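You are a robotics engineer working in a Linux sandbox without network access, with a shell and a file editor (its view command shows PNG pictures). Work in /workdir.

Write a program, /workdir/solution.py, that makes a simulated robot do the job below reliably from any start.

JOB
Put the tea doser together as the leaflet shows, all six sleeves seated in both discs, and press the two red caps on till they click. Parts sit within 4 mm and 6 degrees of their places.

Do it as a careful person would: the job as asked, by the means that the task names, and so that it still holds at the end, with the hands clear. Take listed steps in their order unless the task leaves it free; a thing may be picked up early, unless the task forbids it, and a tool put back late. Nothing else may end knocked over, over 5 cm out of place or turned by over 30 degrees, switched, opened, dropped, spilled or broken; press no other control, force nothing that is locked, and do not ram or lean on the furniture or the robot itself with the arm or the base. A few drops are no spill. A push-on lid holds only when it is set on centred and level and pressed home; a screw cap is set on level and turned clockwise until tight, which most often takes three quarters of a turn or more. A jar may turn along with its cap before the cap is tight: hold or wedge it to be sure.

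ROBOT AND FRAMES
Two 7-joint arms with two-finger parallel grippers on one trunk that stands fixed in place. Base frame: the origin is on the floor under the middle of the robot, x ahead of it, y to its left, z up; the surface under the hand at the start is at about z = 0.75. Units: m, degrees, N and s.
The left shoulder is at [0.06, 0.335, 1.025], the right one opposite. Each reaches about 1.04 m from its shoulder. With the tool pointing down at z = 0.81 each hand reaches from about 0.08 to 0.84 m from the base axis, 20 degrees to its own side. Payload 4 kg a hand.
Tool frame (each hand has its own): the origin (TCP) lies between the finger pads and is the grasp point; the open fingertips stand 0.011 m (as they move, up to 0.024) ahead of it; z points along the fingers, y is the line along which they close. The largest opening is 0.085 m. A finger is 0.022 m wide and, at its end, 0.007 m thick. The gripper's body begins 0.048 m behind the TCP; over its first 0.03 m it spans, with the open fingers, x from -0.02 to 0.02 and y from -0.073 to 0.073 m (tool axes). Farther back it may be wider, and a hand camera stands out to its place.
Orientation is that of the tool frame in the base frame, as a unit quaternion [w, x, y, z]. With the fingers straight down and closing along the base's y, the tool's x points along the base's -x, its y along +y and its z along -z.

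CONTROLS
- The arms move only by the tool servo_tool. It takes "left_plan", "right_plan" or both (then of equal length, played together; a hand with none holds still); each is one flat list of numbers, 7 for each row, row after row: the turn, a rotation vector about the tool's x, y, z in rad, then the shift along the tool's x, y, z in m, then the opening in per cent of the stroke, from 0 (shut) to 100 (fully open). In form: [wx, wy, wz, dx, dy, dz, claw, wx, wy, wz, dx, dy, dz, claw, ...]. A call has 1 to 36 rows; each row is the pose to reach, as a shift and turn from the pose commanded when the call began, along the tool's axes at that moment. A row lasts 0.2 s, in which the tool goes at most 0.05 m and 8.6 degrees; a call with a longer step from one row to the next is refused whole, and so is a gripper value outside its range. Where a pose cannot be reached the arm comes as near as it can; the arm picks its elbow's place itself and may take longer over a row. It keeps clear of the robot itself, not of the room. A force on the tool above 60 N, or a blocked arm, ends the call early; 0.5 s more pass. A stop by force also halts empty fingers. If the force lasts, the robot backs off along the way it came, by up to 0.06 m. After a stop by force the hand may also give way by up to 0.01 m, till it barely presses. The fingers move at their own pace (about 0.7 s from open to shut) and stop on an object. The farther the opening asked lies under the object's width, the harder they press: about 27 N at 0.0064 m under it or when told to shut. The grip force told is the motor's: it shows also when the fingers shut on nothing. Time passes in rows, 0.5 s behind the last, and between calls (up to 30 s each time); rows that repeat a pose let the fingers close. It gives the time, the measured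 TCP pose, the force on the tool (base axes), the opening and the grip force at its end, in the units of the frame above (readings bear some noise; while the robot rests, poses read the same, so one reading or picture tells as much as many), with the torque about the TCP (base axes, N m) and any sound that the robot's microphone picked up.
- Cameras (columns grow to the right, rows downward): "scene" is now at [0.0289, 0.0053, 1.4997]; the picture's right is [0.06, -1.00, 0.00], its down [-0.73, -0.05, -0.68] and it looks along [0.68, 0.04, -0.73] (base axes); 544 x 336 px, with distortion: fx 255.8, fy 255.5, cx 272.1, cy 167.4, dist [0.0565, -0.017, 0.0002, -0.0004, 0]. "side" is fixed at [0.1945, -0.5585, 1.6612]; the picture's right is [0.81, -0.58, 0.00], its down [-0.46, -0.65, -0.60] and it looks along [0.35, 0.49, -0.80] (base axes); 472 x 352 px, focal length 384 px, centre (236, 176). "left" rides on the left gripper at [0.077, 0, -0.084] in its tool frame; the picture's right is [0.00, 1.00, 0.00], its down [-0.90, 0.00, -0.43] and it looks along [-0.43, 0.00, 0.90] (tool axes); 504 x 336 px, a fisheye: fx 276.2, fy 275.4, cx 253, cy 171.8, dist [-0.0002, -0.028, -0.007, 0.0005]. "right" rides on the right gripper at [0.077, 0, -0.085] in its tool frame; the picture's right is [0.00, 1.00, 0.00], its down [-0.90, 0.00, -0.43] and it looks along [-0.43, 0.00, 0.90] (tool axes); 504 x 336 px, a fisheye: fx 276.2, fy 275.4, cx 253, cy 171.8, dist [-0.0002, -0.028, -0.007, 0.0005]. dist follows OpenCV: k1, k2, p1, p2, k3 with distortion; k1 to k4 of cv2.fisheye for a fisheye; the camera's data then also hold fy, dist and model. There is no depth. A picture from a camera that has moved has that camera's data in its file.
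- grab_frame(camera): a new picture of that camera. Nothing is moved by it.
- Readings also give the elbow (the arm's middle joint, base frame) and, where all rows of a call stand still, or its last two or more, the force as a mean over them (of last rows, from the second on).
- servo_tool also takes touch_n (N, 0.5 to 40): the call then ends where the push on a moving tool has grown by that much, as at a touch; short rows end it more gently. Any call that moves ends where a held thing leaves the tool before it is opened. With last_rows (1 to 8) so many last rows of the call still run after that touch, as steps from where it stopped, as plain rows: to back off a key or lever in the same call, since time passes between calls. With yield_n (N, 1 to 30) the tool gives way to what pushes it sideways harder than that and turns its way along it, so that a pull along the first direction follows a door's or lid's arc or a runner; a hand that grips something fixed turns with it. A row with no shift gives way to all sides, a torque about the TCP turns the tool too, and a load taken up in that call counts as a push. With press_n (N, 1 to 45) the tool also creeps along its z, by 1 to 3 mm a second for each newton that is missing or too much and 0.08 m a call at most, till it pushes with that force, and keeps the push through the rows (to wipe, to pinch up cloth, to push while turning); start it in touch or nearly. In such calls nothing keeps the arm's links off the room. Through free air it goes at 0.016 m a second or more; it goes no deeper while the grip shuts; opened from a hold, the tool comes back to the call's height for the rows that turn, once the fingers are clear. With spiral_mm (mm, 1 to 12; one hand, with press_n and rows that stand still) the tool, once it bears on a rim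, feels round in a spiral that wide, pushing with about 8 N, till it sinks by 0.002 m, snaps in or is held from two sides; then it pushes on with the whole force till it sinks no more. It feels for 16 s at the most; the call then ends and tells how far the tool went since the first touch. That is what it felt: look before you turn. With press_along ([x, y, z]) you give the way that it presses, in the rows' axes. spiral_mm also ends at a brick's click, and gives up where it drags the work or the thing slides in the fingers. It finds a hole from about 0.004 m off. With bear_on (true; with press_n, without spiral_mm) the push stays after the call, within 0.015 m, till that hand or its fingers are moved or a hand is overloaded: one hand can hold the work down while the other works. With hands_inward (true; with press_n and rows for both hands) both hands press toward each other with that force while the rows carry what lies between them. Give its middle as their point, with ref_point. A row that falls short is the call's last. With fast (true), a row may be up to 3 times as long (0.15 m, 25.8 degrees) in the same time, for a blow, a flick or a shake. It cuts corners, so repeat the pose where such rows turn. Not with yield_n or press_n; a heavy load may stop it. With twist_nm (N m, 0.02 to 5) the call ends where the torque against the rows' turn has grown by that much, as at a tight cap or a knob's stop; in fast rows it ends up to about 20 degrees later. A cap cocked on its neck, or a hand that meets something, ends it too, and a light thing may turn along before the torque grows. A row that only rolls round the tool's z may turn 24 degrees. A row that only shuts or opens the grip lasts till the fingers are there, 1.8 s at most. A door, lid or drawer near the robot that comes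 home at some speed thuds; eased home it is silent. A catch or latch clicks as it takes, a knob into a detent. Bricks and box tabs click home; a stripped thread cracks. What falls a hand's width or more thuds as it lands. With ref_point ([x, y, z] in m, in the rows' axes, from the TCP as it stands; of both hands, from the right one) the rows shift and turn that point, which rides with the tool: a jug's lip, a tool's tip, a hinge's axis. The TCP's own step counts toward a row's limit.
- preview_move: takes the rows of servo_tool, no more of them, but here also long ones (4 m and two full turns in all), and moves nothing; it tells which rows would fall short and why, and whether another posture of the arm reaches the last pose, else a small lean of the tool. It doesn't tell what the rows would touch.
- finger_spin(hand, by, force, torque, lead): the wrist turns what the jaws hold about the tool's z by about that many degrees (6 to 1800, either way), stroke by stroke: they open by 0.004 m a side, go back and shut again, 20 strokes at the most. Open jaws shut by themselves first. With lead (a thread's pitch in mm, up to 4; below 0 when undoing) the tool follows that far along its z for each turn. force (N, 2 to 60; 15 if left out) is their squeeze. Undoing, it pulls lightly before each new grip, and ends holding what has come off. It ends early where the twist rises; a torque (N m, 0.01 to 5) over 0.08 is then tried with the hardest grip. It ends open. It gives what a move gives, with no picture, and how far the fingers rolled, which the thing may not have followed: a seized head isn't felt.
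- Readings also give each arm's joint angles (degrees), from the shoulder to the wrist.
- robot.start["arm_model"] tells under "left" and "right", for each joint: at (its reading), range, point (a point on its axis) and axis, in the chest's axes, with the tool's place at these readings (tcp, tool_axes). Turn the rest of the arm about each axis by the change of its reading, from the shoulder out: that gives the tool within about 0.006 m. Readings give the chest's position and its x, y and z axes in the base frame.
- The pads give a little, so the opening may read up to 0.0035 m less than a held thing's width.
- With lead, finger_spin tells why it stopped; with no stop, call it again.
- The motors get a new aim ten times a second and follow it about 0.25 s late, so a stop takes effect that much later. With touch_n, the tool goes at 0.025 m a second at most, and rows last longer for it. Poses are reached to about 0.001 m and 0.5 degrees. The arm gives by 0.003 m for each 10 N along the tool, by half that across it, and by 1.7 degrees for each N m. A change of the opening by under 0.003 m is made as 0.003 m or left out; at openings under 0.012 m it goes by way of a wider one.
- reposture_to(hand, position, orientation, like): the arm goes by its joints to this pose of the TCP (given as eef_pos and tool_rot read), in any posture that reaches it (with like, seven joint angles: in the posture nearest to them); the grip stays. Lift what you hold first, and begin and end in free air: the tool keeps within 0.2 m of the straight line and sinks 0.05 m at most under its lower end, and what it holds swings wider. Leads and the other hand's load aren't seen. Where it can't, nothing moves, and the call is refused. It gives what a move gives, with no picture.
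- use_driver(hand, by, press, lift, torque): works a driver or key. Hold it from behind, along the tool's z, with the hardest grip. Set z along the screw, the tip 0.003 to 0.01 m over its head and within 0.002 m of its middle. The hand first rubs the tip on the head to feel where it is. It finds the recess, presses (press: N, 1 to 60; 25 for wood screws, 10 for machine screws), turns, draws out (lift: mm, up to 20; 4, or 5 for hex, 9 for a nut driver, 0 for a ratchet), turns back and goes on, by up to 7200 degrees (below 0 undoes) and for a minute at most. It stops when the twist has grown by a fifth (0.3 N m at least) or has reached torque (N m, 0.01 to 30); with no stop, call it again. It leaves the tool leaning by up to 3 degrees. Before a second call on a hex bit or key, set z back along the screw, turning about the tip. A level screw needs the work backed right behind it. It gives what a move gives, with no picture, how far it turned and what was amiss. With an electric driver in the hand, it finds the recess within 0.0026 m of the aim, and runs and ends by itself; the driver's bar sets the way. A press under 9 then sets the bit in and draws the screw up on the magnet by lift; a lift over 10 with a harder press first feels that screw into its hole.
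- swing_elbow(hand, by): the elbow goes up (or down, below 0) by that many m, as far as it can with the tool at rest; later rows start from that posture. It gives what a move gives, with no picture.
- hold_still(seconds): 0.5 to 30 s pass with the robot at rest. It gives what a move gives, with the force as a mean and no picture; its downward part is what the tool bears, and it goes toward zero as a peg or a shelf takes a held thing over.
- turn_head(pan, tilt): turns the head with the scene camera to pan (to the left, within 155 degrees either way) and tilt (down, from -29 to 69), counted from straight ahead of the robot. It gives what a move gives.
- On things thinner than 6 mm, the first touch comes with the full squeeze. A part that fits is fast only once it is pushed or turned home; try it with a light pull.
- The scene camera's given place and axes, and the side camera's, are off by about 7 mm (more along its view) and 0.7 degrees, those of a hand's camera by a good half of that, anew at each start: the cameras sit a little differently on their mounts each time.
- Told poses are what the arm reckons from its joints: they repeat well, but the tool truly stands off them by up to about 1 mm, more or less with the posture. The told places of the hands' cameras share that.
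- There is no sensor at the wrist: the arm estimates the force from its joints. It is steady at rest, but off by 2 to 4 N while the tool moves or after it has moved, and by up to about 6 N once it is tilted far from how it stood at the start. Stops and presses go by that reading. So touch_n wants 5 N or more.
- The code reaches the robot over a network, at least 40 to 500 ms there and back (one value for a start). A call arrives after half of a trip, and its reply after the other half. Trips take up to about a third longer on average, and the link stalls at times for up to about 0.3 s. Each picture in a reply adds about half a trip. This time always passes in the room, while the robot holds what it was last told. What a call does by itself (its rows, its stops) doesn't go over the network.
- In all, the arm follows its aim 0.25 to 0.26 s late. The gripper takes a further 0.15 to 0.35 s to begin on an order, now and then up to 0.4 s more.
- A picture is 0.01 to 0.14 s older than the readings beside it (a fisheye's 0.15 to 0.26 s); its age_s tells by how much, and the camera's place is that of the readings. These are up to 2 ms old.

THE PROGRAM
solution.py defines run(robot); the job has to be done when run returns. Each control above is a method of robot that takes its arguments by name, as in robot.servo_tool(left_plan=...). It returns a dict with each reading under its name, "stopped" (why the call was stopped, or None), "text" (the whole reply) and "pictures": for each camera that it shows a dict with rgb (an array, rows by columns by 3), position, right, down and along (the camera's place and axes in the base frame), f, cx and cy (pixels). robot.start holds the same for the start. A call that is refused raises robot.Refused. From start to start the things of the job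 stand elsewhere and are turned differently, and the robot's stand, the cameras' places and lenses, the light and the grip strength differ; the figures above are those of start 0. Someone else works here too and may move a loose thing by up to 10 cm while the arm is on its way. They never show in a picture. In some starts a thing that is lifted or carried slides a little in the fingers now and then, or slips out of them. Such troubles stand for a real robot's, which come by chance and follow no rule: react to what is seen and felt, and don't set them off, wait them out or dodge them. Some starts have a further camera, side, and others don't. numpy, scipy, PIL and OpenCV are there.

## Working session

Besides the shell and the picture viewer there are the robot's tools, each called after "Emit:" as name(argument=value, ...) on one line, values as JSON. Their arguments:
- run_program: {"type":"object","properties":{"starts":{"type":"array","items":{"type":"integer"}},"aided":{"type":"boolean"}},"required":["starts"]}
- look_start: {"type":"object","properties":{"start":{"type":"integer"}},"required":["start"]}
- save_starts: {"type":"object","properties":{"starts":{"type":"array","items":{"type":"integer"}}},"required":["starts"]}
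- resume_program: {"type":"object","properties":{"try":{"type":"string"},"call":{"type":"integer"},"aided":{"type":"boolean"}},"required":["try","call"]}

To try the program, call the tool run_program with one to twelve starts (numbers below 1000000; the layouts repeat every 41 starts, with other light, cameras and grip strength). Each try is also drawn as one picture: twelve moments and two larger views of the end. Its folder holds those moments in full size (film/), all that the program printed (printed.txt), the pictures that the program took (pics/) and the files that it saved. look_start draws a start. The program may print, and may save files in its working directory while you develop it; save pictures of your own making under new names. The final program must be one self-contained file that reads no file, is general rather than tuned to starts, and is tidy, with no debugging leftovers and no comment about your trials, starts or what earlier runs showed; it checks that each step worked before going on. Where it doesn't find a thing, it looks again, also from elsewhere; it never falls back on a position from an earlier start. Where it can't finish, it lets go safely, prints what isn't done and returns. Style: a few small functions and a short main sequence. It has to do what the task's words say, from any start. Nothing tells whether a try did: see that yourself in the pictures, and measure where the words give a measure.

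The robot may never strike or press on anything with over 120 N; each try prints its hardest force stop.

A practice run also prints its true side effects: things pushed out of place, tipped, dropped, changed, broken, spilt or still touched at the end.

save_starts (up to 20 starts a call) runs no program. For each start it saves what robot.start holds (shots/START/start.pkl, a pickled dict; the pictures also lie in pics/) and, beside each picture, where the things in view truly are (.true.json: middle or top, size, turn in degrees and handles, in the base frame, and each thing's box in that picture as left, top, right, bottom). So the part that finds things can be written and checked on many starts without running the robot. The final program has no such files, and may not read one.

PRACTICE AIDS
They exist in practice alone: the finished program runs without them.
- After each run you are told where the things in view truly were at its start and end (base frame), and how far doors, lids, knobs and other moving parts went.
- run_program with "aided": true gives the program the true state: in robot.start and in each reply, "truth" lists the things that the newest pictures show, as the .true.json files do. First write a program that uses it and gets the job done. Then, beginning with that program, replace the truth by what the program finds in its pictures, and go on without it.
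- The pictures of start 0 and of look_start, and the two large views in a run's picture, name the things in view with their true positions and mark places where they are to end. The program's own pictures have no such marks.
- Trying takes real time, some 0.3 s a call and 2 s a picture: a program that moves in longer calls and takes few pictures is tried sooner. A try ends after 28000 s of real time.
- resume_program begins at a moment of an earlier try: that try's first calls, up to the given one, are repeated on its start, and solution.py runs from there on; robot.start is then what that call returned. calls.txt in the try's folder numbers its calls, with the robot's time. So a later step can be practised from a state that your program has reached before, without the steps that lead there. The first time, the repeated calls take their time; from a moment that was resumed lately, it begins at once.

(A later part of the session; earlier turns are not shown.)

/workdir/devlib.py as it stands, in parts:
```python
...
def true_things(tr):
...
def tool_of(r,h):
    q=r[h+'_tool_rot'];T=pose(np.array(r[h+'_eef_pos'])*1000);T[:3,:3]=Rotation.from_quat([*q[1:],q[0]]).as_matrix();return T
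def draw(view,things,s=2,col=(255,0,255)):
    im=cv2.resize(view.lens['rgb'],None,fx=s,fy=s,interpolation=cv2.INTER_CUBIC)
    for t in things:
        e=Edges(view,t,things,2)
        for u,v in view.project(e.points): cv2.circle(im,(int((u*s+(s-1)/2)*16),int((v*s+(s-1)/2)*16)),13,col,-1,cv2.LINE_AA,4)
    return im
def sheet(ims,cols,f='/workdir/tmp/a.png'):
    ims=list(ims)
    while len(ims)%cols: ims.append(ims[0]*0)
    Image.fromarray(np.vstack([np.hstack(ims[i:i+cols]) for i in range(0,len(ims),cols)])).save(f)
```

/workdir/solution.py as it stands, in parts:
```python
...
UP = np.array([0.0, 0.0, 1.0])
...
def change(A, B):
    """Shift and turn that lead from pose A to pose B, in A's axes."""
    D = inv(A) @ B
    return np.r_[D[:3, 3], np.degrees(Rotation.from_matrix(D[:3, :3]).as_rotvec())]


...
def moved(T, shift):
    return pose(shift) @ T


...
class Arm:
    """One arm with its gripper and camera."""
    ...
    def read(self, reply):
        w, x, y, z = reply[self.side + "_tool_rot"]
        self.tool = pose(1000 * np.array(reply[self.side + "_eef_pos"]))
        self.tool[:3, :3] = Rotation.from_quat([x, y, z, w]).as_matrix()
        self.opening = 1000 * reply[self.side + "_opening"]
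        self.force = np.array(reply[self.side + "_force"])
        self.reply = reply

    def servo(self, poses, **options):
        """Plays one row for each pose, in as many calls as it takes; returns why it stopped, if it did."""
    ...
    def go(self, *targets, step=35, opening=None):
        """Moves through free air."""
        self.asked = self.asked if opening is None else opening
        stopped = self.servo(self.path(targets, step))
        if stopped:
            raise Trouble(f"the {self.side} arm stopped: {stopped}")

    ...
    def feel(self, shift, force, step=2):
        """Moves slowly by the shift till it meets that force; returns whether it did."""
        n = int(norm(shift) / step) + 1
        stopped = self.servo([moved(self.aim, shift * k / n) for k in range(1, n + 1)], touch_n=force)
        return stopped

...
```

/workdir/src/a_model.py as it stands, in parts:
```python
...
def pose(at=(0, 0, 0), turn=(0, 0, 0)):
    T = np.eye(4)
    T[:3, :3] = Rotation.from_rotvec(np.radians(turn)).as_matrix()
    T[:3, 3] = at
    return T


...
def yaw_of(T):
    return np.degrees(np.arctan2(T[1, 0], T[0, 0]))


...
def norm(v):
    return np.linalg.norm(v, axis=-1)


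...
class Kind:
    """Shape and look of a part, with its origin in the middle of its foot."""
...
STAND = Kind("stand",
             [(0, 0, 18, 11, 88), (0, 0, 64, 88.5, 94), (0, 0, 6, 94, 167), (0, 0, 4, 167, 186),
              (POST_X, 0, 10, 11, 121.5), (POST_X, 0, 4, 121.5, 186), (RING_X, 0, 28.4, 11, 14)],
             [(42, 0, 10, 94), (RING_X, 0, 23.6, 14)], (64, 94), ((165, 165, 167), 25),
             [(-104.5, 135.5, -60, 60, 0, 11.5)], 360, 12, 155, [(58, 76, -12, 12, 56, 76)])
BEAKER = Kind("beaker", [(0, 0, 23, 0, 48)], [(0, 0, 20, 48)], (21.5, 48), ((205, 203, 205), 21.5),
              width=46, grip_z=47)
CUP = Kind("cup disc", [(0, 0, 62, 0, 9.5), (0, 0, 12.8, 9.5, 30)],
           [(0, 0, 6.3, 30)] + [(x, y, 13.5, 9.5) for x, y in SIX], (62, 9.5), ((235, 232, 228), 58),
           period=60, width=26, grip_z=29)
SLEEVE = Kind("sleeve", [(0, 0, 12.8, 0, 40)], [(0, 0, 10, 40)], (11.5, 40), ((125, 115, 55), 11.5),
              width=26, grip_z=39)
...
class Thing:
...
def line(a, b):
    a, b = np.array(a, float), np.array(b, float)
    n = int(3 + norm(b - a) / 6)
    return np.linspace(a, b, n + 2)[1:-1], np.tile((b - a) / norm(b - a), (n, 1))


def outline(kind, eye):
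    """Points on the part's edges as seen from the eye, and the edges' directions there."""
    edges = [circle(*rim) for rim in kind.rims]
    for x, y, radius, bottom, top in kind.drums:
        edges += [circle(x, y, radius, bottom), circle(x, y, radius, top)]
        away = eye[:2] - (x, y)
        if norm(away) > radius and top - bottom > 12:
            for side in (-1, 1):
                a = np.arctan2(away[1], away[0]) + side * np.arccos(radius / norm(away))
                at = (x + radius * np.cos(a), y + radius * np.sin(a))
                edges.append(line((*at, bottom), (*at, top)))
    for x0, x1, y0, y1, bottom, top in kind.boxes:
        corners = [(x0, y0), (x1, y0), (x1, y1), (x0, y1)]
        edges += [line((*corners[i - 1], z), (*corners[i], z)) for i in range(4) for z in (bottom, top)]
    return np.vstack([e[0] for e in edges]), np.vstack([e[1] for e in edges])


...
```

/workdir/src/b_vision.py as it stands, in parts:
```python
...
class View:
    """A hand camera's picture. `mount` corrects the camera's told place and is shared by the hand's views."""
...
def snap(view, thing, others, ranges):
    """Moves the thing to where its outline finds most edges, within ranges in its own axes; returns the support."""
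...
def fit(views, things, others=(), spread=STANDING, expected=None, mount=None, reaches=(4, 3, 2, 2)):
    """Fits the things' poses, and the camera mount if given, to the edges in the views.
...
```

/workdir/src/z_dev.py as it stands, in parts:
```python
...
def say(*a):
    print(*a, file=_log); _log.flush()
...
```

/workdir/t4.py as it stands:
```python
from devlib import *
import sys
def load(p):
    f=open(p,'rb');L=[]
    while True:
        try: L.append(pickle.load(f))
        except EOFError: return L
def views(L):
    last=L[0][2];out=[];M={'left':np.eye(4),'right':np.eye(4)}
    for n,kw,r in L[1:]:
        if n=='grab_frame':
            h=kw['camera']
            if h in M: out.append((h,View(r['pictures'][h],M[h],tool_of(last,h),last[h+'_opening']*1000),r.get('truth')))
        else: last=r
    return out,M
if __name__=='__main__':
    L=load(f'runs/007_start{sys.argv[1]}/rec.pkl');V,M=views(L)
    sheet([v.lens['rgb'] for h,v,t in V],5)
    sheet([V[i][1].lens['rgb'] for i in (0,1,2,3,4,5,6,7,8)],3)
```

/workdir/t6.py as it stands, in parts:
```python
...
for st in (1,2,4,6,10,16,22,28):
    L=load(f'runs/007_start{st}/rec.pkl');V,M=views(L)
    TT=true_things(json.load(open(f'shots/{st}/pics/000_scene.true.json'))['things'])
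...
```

View /workdir/tmp/a.png

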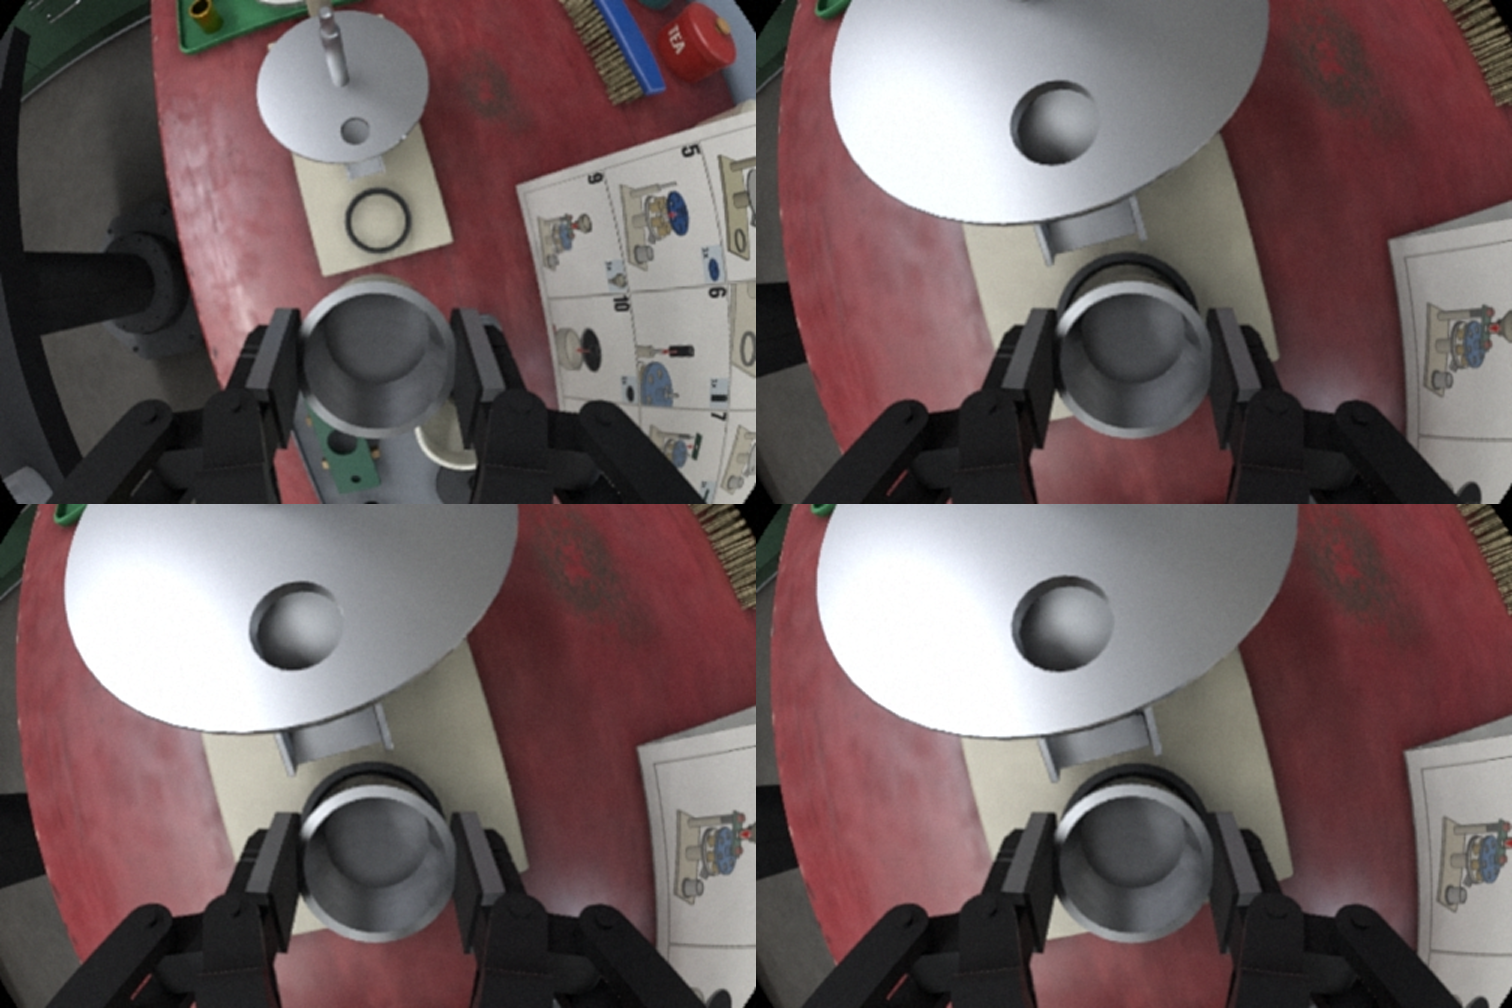

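```bash
cd /workdir && tail -8 runs/008_start3/calls.txt | cut -c1-200; cat > ex6.py <<'EOF'
def run(robot):
    a=Arm(robot,'right');print(a.tool[:3,3],a.reply['right_joint angles'])
    for i in range(2):
        a.read(robot.hold_still(seconds=1));print(a.tool[:3,3],a.force,a.reply['right_joint angles'])
    a.aim=a.tool
    for dz in(0,10,10):
        a.servo([moved(a.aim,UP*dz)]*3);print(dz,a.tool[:3,3],a.force,a.reply['right_joint angles'])
EOF
cat src/[a-c]_*.py ex6.py src/z_dev.py > solution.py
```

```text
24 74.3 s servo_tool
25 76.2 s servo_tool
26 76.4 s grab_frame
27 93.9 s servo_tool
28 95.0 s servo_tool
29 95.2 s grab_frame
30 97.7 s servo_tool
31 99.4 s servo_tool
```

Emit:
resume_program(try="008_start3", call=31, aided=true)

```text
start 3: the program ran to its end; ended at 107 s after 5 calls; force stops 0; side effects: none; picture: runs/009_start3/film.png
truly, at the start (base frame, m): doser stand middle [0.69, 0.0, 0.844], turned -91.0 degrees; cup disc middle [0.679, 0.223, 0.769], turned -75.0 degrees; cover disc middle [0.679, 0.377, 0.768], turned -75.0 degrees; dosing sleeve middle [0.575, 0.422, 0.774], turned -90.0 degrees; dosing sleeve middle [0.575, 0.373, 0.774], turned -90.0 degrees; dosing sleeve middle [0.575, 0.324, 0.774], turned -90.0 degrees; dosing sleeve middle [0.575, 0.275, 0.774], turned -90.0 degrees; dosing sleeve middle [0.575, 0.226, 0.774], turned -90.0 degrees; dosing sleeve middle [0.575, 0.177, 0.774], turned -90.0 degrees; spacer middle [0.604, -0.363, 0.777], turned -90.0 degrees; hopper bridge middle [0.603, -0.27, 0.77], turned -90.0 degrees; hopper middle [0.713, -0.246, 0.803], turned -90.0 degrees; hopper lid middle [0.714, -0.356, 0.768], turned -90.0 degrees; catch beaker middle [0.715, -0.454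, 0.778], turned -90.0 degrees; retaining cap middle [0.605, -0.413, 0.762], turned -90.0 degrees; retaining cap middle [0.605, -0.463, 0.762], turned -90.0 degrees
truly, at the end (base frame, m): doser stand middle [0.69, 0.0, 0.844], turned -91.0 degrees; cup disc middle [0.679, 0.223, 0.769], turned -75.0 degrees; cover disc middle [0.679, 0.377, 0.768], turned -75.0 degrees; dosing sleeve middle [0.575, 0.422, 0.774], turned -90.0 degrees; dosing sleeve middle [0.575, 0.373, 0.774], turned -90.0 degrees; dosing sleeve middle [0.575, 0.324, 0.774], turned -90.0 degrees; dosing sleeve middle [0.575, 0.275, 0.774], turned -90.0 degrees; dosing sleeve middle [0.575, 0.226, 0.774], turned -90.0 degrees; dosing sleeve middle [0.575, 0.177, 0.774], turned -90.0 degrees; spacer middle [0.604, -0.363, 0.777], turned -90.0 degrees; hopper bridge middle [0.603, -0.27, 0.77], turned -90.0 degrees; hopper middle [0.713, -0.246, 0.803], turned -90.0 degrees; hopper lid middle [0.714, -0.356, 0.768], turned -90.0 degrees; catch beaker middle [0.688, -0.085, 0.786], turned -4.0 degrees; retaining cap middle [0.605, -0.413, 0.762], turned -90.0 degrees; retaining cap middle [0.605, -0.463, 0.762], turned -90.0 degrees
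[683.4 -87.8 900. ] [-14.2, 64.5, -67.3, 63.7, 41.0, 62.3, 37.5]
[683.3 -87.8 899.8] [-1.7  2.1 -0.8] [-14.2, 64.5, -67.3, 63.7, 41.0, 62.3, 37.5]
[683.3 -87.8 899.7] [-1.7  2.2 -0.8] [-14.2, 64.5, -67.3, 63.7, 41.0, 62.3, 37.5]
0 [683.3 -87.8 899.7] [-1.6  2.3 -0.7] [-14.2, 64.5, -67.3, 63.7, 41.0, 62.3, 37.5]
10 [683.2 -87.6 910.1] [-1.9  0.3 -1.2] [-14.2, 64.2, -68.7, 63.0, 41.6, 63.8, 37.1]
10 [683.4 -87.6 919.8] [-1.9  2.2 -1.6] [-14.0, 63.6, -69.0, 62.1, 41.1, 64.9, 37.3]
```

```bash
cd /workdir && cat > ex6.py <<'EOF'
def run(robot):
    a=Arm(robot,'right');T0=a.tool;print(a.tool[:3,3],a.force,a.reply['right_joint angles']);a.asked=52
    def p(*x): print(*x,change(T0,a.tool),a.force,a.reply['right_ft_torque'],a.reply['stopped'])
    a.read(robot.hold_still(seconds=1));p()
    for dz in(0,0,-10,-10,-20,-20):
        a.read(robot.servo_tool(right_plan=[0,0,0,-dz*.00043,0,dz*.0009,61]*3));p(dz)
EOF
cat src/[a-c]_*.py ex6.py src/z_dev.py > solution.py; python - <<'EOF'
from t4 import *
L=load('runs/008_start3/rec.pkl')
for i in (25,27,28,30): print(i,L[i][2]['text'].split('right_eef_pos')[1].replace('\n',' | ')[:520],'\n',L[i][2]['text'][:100])
EOF
```

```text
25 : [0.6883, -0.0905, 0.8218] | right_tool_rot: [-0.134, 0.777, 0.587, 0.184] | right_force: [-1.0, 3.7, 0.4] | right_ft_torque: [-0.23, -0.08, 0.11] | right_opening: 0.0452 | right_grasp_force: 22.8 | right_joint angles: [-15.7, 71.1, -66.9, 69.1, 49.1, 53.7, 33.9] | right_elbow: [0.4392, -0.446, 1.1658] | right joints allow a turn about the tool's z of: [270.0, -150.0] | chest position: [-0.0, 0.0, 1.0246] | chest axes: [[1.0, 0.0, 0.0], [0.0, 1.0, 0.0], [0.0, 0.0, 1.0]] | head pan, tilt: [-0.5, 42.7] | stopped in  
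 time: 76.2
left_eef_pos: [0.4698, 0.46, 1.0702]
left_tool_rot: [0.002, 0.977, -0.001, 0.215]
left_fo
27 : [0.6865, -0.0889, 0.8169] | right_tool_rot: [-0.131, 0.779, 0.588, 0.176] | right_force: [8.6, -2.7, 7.6] | right_mean force: [-0.32, 1.43, 6.92] | right_ft_torque: [-0.18, -0.29, 0.12] | right_opening: 0.0452 | right_grasp_force: 22.3 | right_joint angles: [-14.5, 70.1, -64.1, 68.9, 46.8, 53.0, 34.6] | right_elbow: [0.4389, -0.4369, 1.1727] | right joints allow a turn about the tool's z of: [270.0, -150.0] | the right tool went since the first touch: [-0.002, 0.0017, -0.0049] | chest position: [-0.0, 0.0, 1.0246 
 time: 93.9
left_eef_pos: [0.4698, 0.46, 1.0702]
left_tool_rot: [0.002, 0.977, -0.001, 0.215]
left_fo
28 : [0.6867, -0.0885, 0.8169] | right_tool_rot: [-0.131, 0.774, 0.593, 0.175] | right_force: [6.8, -2.1, 11.1] | right_ft_torque: [-0.34, -0.26, -0.05] | right_opening: 0.0452 | right_grasp_force: 22.2 | right_joint angles: [-14.4, 70.4, -64.4, 68.4, 46.7, 53.6, 35.8] | right_elbow: [0.44, -0.4371, 1.1709] | right joints allow a turn about the tool's z of: [270.0, -150.0] | chest position: [-0.0001, 0.0, 1.0246] | chest axes: [[1.0, 0.0, 0.0001], [0.0, 1.0, 0.0], [-0.0001, 0.0, 1.0]] | head pan, tilt: [-0.5, 42.7] 
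 time: 95.0
left_eef_pos: [0.4697, 0.46, 1.0702]
left_tool_rot: [0.002, 0.977, -0.001, 0.215]
left_fo
30 : [0.6867, -0.0881, 0.8171] | right_tool_rot: [-0.132, 0.775, 0.593, 0.176] | right_force: [-0.7, 0.9, -0.7] | right_mean force: [-0.77, 1.01, -0.55] | right_ft_torque: [-0.21, -0.26, -0.08] | right_opening: 0.0517 | right_grasp_force: 0.0 | right_joint angles: [-14.3, 70.4, -64.3, 68.3, 46.5, 53.6, 35.8] | right_elbow: [0.44, -0.4361, 1.1712] | right joints allow a turn about the tool's z of: [270.0, -150.0] | chest position: [-0.0, 0.0, 1.0246] | chest axes: [[1.0, 0.0, 0.0], [0.0, 1.0, 0.0], [0.0, 0.0, 1.0]] | h 
 time: 97.7
left_eef_pos: [0.4698, 0.46, 1.0702]
left_tool_rot: [0.002, 0.977, -0.001, 0.215]
left_fo
```

Emit:
resume_program(try="008_start3", call=30)

```text
start 3: the program ran to its end; ended at 107 s after 7 calls; force stops 0; side effects: none; picture: runs/010_start3/film.png
truly, at the start (base frame, m): doser stand middle [0.69, 0.0, 0.844], turned -91.0 degrees; cup disc middle [0.679, 0.223, 0.769], turned -75.0 degrees; cover disc middle [0.679, 0.377, 0.768], turned -75.0 degrees; dosing sleeve middle [0.575, 0.422, 0.774], turned -90.0 degrees; dosing sleeve middle [0.575, 0.373, 0.774], turned -90.0 degrees; dosing sleeve middle [0.575, 0.324, 0.774], turned -90.0 degrees; dosing sleeve middle [0.575, 0.275, 0.774], turned -90.0 degrees; dosing sleeve middle [0.575, 0.226, 0.774], turned -90.0 degrees; dosing sleeve middle [0.575, 0.177, 0.774], turned -90.0 degrees; spacer middle [0.604, -0.363, 0.777], turned -90.0 degrees; hopper bridge middle [0.603, -0.27, 0.77], turned -90.0 degrees; hopper middle [0.713, -0.246, 0.803], turned -90.0 degrees; hopper lid middle [0.714, -0.356, 0.768], turned -90.0 degrees; catch beaker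 middle [0.715, -0.454, 0.778], turned -90.0 degrees; retaining cap middle [0.605, -0.413, 0.762], turned -90.0 degrees; retaining cap middle [0.605, -0.463, 0.762], turned -90.0 degrees
truly, at the end (base frame, m): doser stand middle [0.69, 0.0, 0.844], turned -91.0 degrees; cup disc middle [0.679, 0.223, 0.769], turned -75.0 degrees; cover disc middle [0.679, 0.377, 0.768], turned -75.0 degrees; dosing sleeve middle [0.575, 0.422, 0.774], turned -90.0 degrees; dosing sleeve middle [0.575, 0.373, 0.774], turned -90.0 degrees; dosing sleeve middle [0.575, 0.324, 0.774], turned -90.0 degrees; dosing sleeve middle [0.575, 0.275, 0.774], turned -90.0 degrees; dosing sleeve middle [0.575, 0.226, 0.774], turned -90.0 degrees; dosing sleeve middle [0.575, 0.177, 0.774], turned -90.0 degrees; spacer middle [0.604, -0.363, 0.777], turned -90.0 degrees; hopper bridge middle [0.603, -0.27, 0.77], turned -90.0 degrees; hopper middle [0.713, -0.246, 0.803], turned -90.0 degrees; hopper lid middle [0.714, -0.356, 0.768], turned -90.0 degrees; catch beaker middle [0.689, -0.085, 0.786], turned -5.0 degrees; retaining cap middle [0.605, -0.413, 0.762], turned -90.0 degrees; retaining cap middle [0.605, -0.463, 0.762], turned -90.0 degrees
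[686.7 -88.1 817. ] [-0.7  0.9 -0.7] [-14.3, 70.4, -64.3, 68.3, 46.5, 53.6, 35.8]
[ 0.  0.  0. -0.  0. -0.] [-0.8  1.  -0.7] [-0.2, -0.28, -0.1] None
0 [ 0.  0.  0. -0.  0. -0.] [-0.8  1.  -0.8] [-0.24, -0.28, -0.09] None
0 [-0.04 -0.    0.09 -0.    0.   -0.  ] [-0.7  1.  -0.7] [-0.23, -0.28, -0.09] None
-10 [ 2.24 -7.17 -0.07  1.05 -0.28 -0.35] [ 1.7 -0.4  1.1] [-0.13, -0.43, -0.15] None
-10 [ 6.5  -8.51 -8.02  1.45 -0.26 -0.26] [-0.4  1.3 -1.2] [-0.07, -0.25, -0.1] None
-20 [ 15.67  -8.22 -25.8    1.45  -0.26  -0.26] [-1.8  0.  -2.1] [0.2, -0.5, -0.02] None
-20 [ 24.17  -7.66 -43.68   1.45  -0.26  -0.26] [-0.8  1.6  0.1] [-0.16, -0.19, 0.06] None
```

```bash
cd /workdir && cat > ex6.py <<'EOF'
def run(robot):
    a=Arm(robot,'right');T0=a.tool;a.asked=39;down=(-UP@T0[:3,:3])
    def p(*x): say(*x,'| world',a.tool[:3,3]-T0[:3,3],'rot',change(T0,a.tool)[3:].round(1),'F',a.force,str(a.reply['stopped'])[:30],a.reply['time'],a.reply.get('the right tool went since the first touch'))
    def rows(d,n=3,**kw):
        a.read(robot.servo_tool(right_plan=[0,0,0,*(down*d/1000),100*a.asked/85.3]*n,**kw));p(d,{k:v for k,v in kw.items() if k!='press_along'})
    for variant in range(4):
        say('variant',variant)
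        if variant<3: rows(0,5,press_n=10,spiral_mm=3,press_along=down.tolist())
        else: rows(0,10,press_n=10,press_along=down.tolist())
        if variant==1: rows(0,5,yield_n=3)
        if variant==2:
            rows(0,3);rows(2,2,touch_n=7);rows(0,3)
        rows(-2);rows(-2);rows(-4);rows(-10)
        a.aim=a.tool;a.go(moved(T0,UP*12));a.go(moved(T0,UP*4));a.feel(-UP*10,7);p('back')
EOF
cat src/[a-c]_*.py ex6.py src/z_dev.py > solution.py
```

```text
(no output)
```

Emit:
resume_program(try="008_start3", call=25)

```text
start 3: the program ran to its end; ended at 167 s after 36 calls; force stops 0; side effects: doser beaker is still touched; picture: runs/011_start3/film.png
truly, at the start (base frame, m): doser stand middle [0.69, 0.0, 0.844], turned -91.0 degrees; cup disc middle [0.679, 0.223, 0.769], turned -75.0 degrees; cover disc middle [0.679, 0.377, 0.768], turned -75.0 degrees; dosing sleeve middle [0.575, 0.422, 0.774], turned -90.0 degrees; dosing sleeve middle [0.575, 0.373, 0.774], turned -90.0 degrees; dosing sleeve middle [0.575, 0.324, 0.774], turned -90.0 degrees; dosing sleeve middle [0.575, 0.275, 0.774], turned -90.0 degrees; dosing sleeve middle [0.575, 0.226, 0.774], turned -90.0 degrees; dosing sleeve middle [0.575, 0.177, 0.774], turned -90.0 degrees; spacer middle [0.604, -0.363, 0.777], turned -90.0 degrees; hopper bridge middle [0.603, -0.27, 0.77], turned -90.0 degrees; hopper middle [0.713, -0.246, 0.803], turned -90.0 degrees; hopper lid middle [0.714, -0.356, 0.768], turned -90.0 degrees; catch beaker middle [0.715, -0.454, 0.778], turned -90.0 degrees; retaining cap middle [0.605, -0.413, 0.762], turned -90.0 degrees; retaining cap middle [0.605, -0.463, 0.762], turned -90.0 degrees
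truly, at the end (base frame, m): doser stand middle [0.69, 0.0, 0.844], turned -91.0 degrees; cup disc middle [0.679, 0.223, 0.769], turned -75.0 degrees; cover disc middle [0.679, 0.377, 0.768], turned -75.0 degrees; dosing sleeve middle [0.575, 0.422, 0.774], turned -90.0 degrees; dosing sleeve middle [0.575, 0.373, 0.774], turned -90.0 degrees; dosing sleeve middle [0.575, 0.324, 0.774], turned -90.0 degrees; dosing sleeve middle [0.575, 0.275, 0.774], turned -90.0 degrees; dosing sleeve middle [0.575, 0.226, 0.774], turned -90.0 degrees; dosing sleeve middle [0.575, 0.177, 0.774], turned -90.0 degrees; spacer middle [0.604, -0.363, 0.777], turned -90.0 degrees; hopper bridge middle [0.603, -0.27, 0.77], turned -90.0 degrees; hopper middle [0.713, -0.246, 0.803], turned -90.0 degrees; hopper lid middle [0.714, -0.356, 0.768], turned -90.0 degrees; catch beaker middle [0.69, -0.086, 0.789], turned -4.0 degrees; retaining cap middle [0.605, -0.413, 0.762], turned -90.0 degrees; retaining cap middle [0.605, -0.463, 0.762], turned -90.0 degrees
```

```bash
cd /workdir && grep -v servo runs/011_start3/log.txt | cut -c1-200
```

```text
variant 0
0 {'press_n': 10, 'spiral_mm': 3} | world [ 0.3  1.5 -5. ] rot [ 0.7 -1.   0.9] F [-5.6 -0.7  9.6] None 93.5 [0.0004, 0.0019, -0.0049]
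-2 {} | world [ 0.2  1.4 -5. ] rot [ 0.7 -0.9  0.4] F [-5.1  0.3  5.4] None 94.8 None
-2 {} | world [ 0.3  1.4 -5. ] rot [ 0.8 -1.   0.3] F [-3.8  1.1  2.7] None 96.1 None
-4 {} | world [ 0.2  2.5 -3. ] rot [ 1.  -1.2  0.4] F [-0.2 -0.9 -2.9] None 97.4 None
-10 {} | world [0.  3.2 6.9] rot [ 0.8 -1.   0.5] F [-1.5  0.4 -1.4] None 98.7 None
back | world [-0.7  0.4 -5.2] rot [ 0.2 -0.   0. ] F [-1.7  1.7  0.6] None 103.2 None
variant 1
0 {'press_n': 10, 'spiral_mm': 3} | world [-0.5  2.6 -6.4] rot [-0.2  0.  -0. ] F [-5.  -3.4  7.1] None 120.5 [0.0, 0.002, -0.0013]
0 {'yield_n': 3} | world [-0.2  2.6 -6.3] rot [ 0.2 -0.3 -0.8] F [-5.  -2.6  7.7] None 122.2 None
-2 {} | world [-0.1  2.7 -6.3] rot [ 0.3 -0.3 -0.7] F [-4.2 -2.1  5.3] None 123.5 None
-2 {} | world [-0.1  2.7 -6.2] rot [ 0.2 -0.5 -0.6] F [-3.2 -1.5  2.6] None 124.8 None
-4 {} | world [-0.3  3.2 -4.5] rot [ 0.1 -0.7 -0.8] F [-1.4 -1.7 -1.3] None 126.1 None
-10 {} | world [-0.5  5.   5.9] rot [ 0.2 -0.3 -0.8] F [-1.   2.  -1.3] None 127.4 None
back | world [-0.5  0.8 -6.5] rot [0.1 0.2 0.1] F [-0.3  1.8  0.4] None 132.0 None
variant 2
0 {'press_n': 10, 'spiral_mm': 3} | world [-3.2 -2.3 -5.1] rot [-0.6  1.2 -1.4] F [-1.1  1.5  1.7] stopped in row 5 (right hand): 140.8 [-0.0027, -0.0033, 0.0015]
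0 {} | world [-3.3 -2.2 -5.1] rot [-0.7  1.2 -1.5] F [-0.7  0.8  1. ] None 142.1 None
2 {'touch_n': 7} | world [-3.3 -2.1 -5.1] rot [-0.6  1.1 -1.5] F [-1.5  0.4  3.9] None 143.2 None
0 {} | world [-3.3 -2.1 -5.1] rot [-0.6  1.1 -1.5] F [-1.6  0.4  3.8] None 144.5 None
-2 {} | world [-3.3 -2.1 -5.1] rot [-0.5  1.2 -1.4] F [-1.   0.7  1. ] None 145.8 None
-2 {} | world [-2.9 -1.9 -3. ] rot [-0.5  1.2 -1.4] F [-0.6  1.6 -0.8] None 147.1 None
-4 {} | world [-3.2 -1.9  0.8] rot [-0.5  1.2 -1.4] F [1.2 0.8 0. ] None 148.4 None
-10 {} | world [-3.5 -2.2 11.2] rot [-0.5  1.2 -1.4] F [-0.6  2.  -2.4] None 149.7 None
back | world [-0.8  0.3 -4.1] rot [ 0.2  0.3 -0.2] F [-3.3  0.2  2.9] None 154.2 None
variant 3
0 {'press_n': 10} | world [-1.1  0.4 -4.4] rot [-0.1  0.2 -0.3] F [-7.  -2.4 10. ] None 156.9 None
-2 {} | world [-1.2  0.4 -4.6] rot [-0.   0.1 -0.2] F [-3.6  0.2  2. ] None 158.2 None
-2 {} | world [-0.3  0.1 -6. ] rot [ 0.4  0.  -0.1] F [-1.7  2.4  1.3] None 159.5 None
-4 {} | world [-0.1  0.  -3.2] rot [-0.   0.1 -0.2] F [-1.1  2.9 -2.1] None 160.8 None
-10 {} | world [-0.4 -0.3  7.5] rot [ 0.   0.  -0.2] F [-1.1  3.1 -1.2] None 162.1 None
back | world [-0.2  1.2 -3.8] rot [-0.  -0.1  0.4] F [-1.5  1.1 -1.3] stopped in row 6 (right hand): 166.9 None
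```

```bash
cd /workdir && cat > t8.py <<'EOF'
from t4 import *
import re
def mounts(run):
    m=[np.array(x.split(),float) for x in re.findall(r'mount \[(.*?)\]',open(f'runs/{run}/log.txt').read())]
    return {h:pose(*v.reshape(2,3)) for h,v in zip(('right','left'),m)}
def view_at(L,i,M):
    j=i
    while L[j][0]=='grab_frame': j-=1
    h=L[i][1]['camera'];return View(L[i][2]['pictures'][h],M[h],tool_of(L[j][2],h),L[j][2][h+'_opening']*1000),L[i][2].get('truth')
def crop(im,cx,cy,w,h,s): return im[int((cy-h/2)*s):int((cy+h/2)*s),int((cx-w/2)*s):int((cx+w/2)*s)]
if __name__=='__main__':
    ims=[]
    for run,i,k in(('008_start3',18,BEAKER),('008_start3',23,BEAKER),('008_start12',23,BEAKER),('008_start12',64,SLEEVE),('008_start12',66,SLEEVE),('008_start12',51,CUP)):
        L=load(f'runs/{run}/rec.pkl');v,tr=view_at(L,i,mounts(run));TT=true_things(tr)
        t=min((t for t in TT if t.kind is k),key=lambda t:norm(t.pose[:3,3]-v.tool[:3,3]));p0=t.pose
        q=fit([v],[t],spread=np.array([2,2,1.2,1.2,1.2,1.5]));print(q,change(p0,t.pose),yaw_of(v.tool)-yaw_of(p0))
        S=[x for x in TT if x.kind is STAND]
        if S: fit([v],S,[t])
        ims.append(crop(draw(v,[t]+S,3),252,220,168,168,3))
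    sheet(ims,3)
EOF
python t8.py
```

```text
[np.float64(0.3763440860215054)] [-1.25 -0.8  -0.12 -0.64  0.02 -0.  ] 80.07340505793609
[np.float64(0.9157894736842105)] [ 2.38 -1.05  0.27 -0.32 -0.37 -0.  ] 79.47462564985656
[np.float64(0.21839080459770116)] [ 0.53 -0.26 -0.08 -0.1   0.13 -0.  ] 84.16259529844766
[np.float64(0.3287671232876712)] [-0.61  0.68 -0.3   0.2   0.02 -0.  ] 45.83839079332175
[np.float64(0.6)] [-0.51  0.69  0.14 -0.8   0.11  0.  ] 45.903960139712986
[np.float64(0.7554585152838428)] [-1.39  1.2   0.7   0.08 -0.11  0.34] 49.81739409642263
```

View /workdir/tmp/a.png

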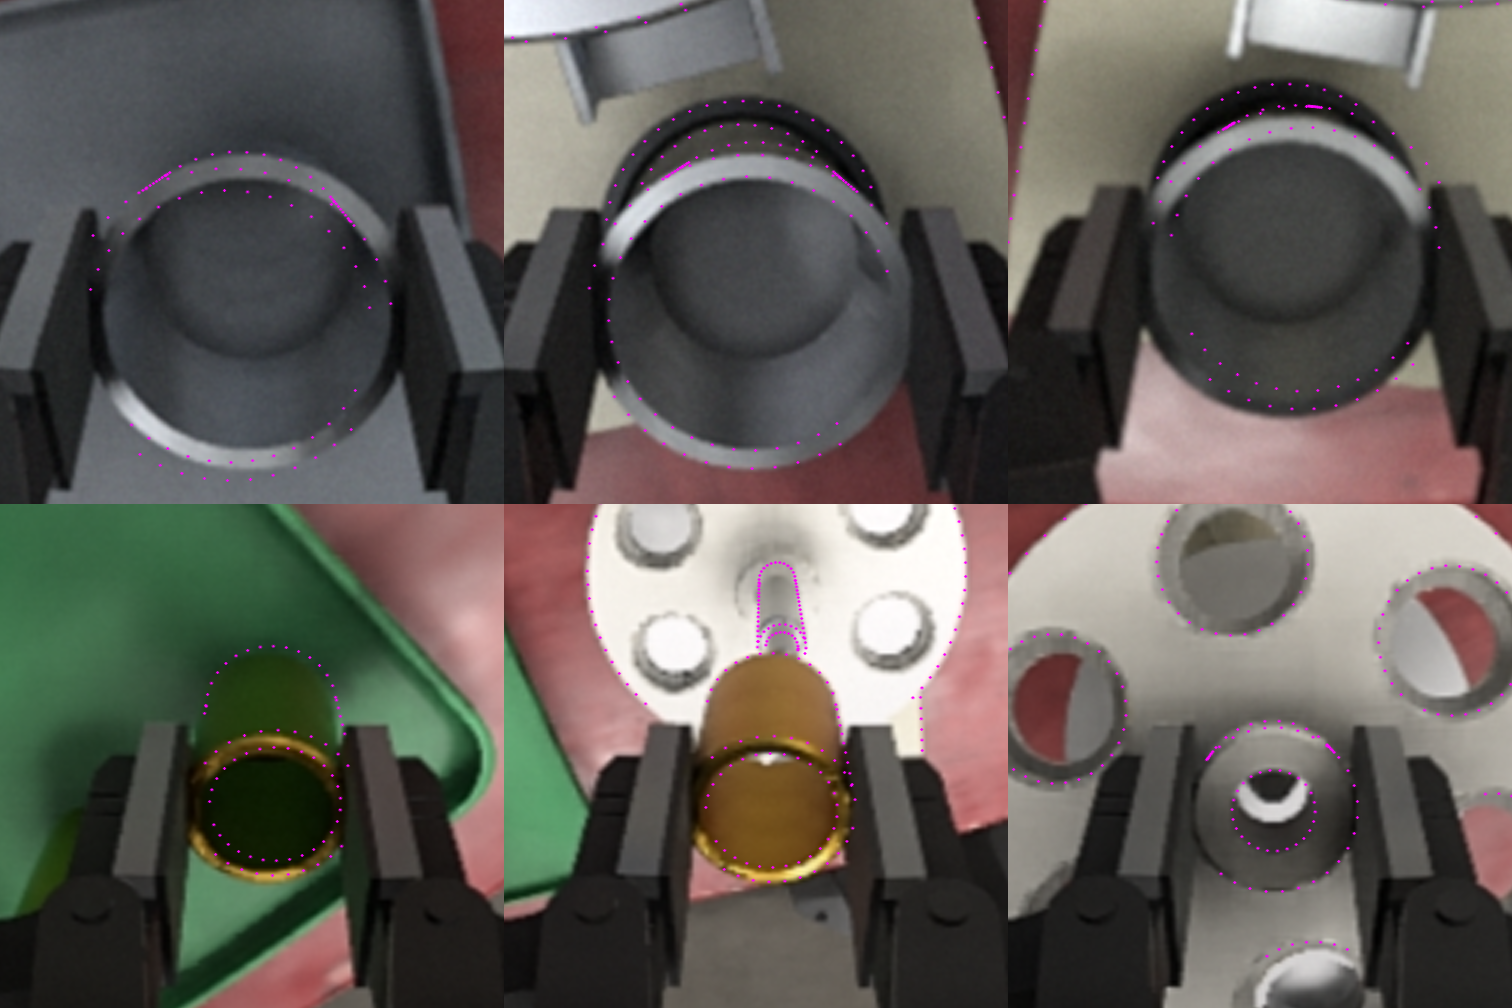

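```bash
cd /workdir && python - <<'EOF'
s=open('src/a_model.py').read()
s=s.replace('''        edges += [line((*corners[i - 1], z), (*corners[i], z)) for i in range(4) for z in (bottom, top)]
''','''        edges += [line((*corners[i - 1], z), (*corners[i], z)) for i in range(4) for z in (bottom, top)]
        edges += [line((*corner, bottom), (*corner, top)) for corner in corners if top - bottom > 12]
''')
open('src/a_model.py','w').write(s)
EOF
cat > t9.py <<'EOF'
from t8 import *
import devlib
hb=devlib.hand_boxes
devlib.hand_boxes=lambda o:np.array([[0,1,0,1,-999,-998]]*12,float)
ims=[];R=[]
F=Kind('f',[],[],None,None,[(-11,11,42.6,49.6,-26,11),(-11,11,-49.6,-42.6,-26,11)])
for st in (1,4,16,28):
    L=load(f'runs/007_start{st}/rec.pkl');V,M=views(L)
    for h in('left','right'):
        o=[]
        for v in [v for hh,v,t in V if hh==h]:
            t=Thing(F,v.tool);snap(v,t,[],(7,7,7,0,0,0));q=fit([v],[t],spread=np.array([5,5,5,.3,.3,.3]));o.append([*change(v.tool,t.pose),q[0]])
        o=np.array(o);print(st,h,np.median(o,0),o.std(0))
        if h=='left' and st in(1,16):
            im=draw(v,[t],5);ims+=[crop(im,130,275,150,110,5),crop(im,375,275,150,110,5)]
sheet(ims,2)
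EOF
python t9.py
```

```text
1 left [-7.99  2.01  6.87 -0.05  0.01  0.02  0.61] [0.96 0.34 0.45 0.03 0.01 0.02 0.1 ]
1 right [ 1.85  6.09  3.2  -0.1  -0.01  0.05  0.32] [3.59 0.57 2.93 0.07 0.01 0.04 0.05]
4 left [-2.71 -0.3   2.12  0.11  0.04 -0.05  0.67] [0.35 0.32 0.23 0.04 0.02 0.03 0.05]
4 right [ 3.42 -0.88 -0.    0.04  0.01 -0.06  0.53] [0.28 1.01 0.23 0.03 0.02 0.03 0.04]
16 left [-2.14 -3.17 -3.97  0.02 -0.02  0.03  0.7 ] [0.11 0.25 0.2  0.02 0.02 0.01 0.06]
16 right [-0.18 -0.8  -6.88  0.02  0.02  0.01  0.69] [0.42 0.49 0.37 0.03 0.01 0.03 0.07]
28 left [-0.47 -1.27  8.53 -0.02  0.    0.04  0.32] [1.1  0.71 0.92 0.03 0.01 0.02 0.06]
28 right [-2.64 -3.53  0.02  0.01  0.04  0.02  0.68] [0.54 0.7  0.48 0.04 0.01 0.02 0.04]
```

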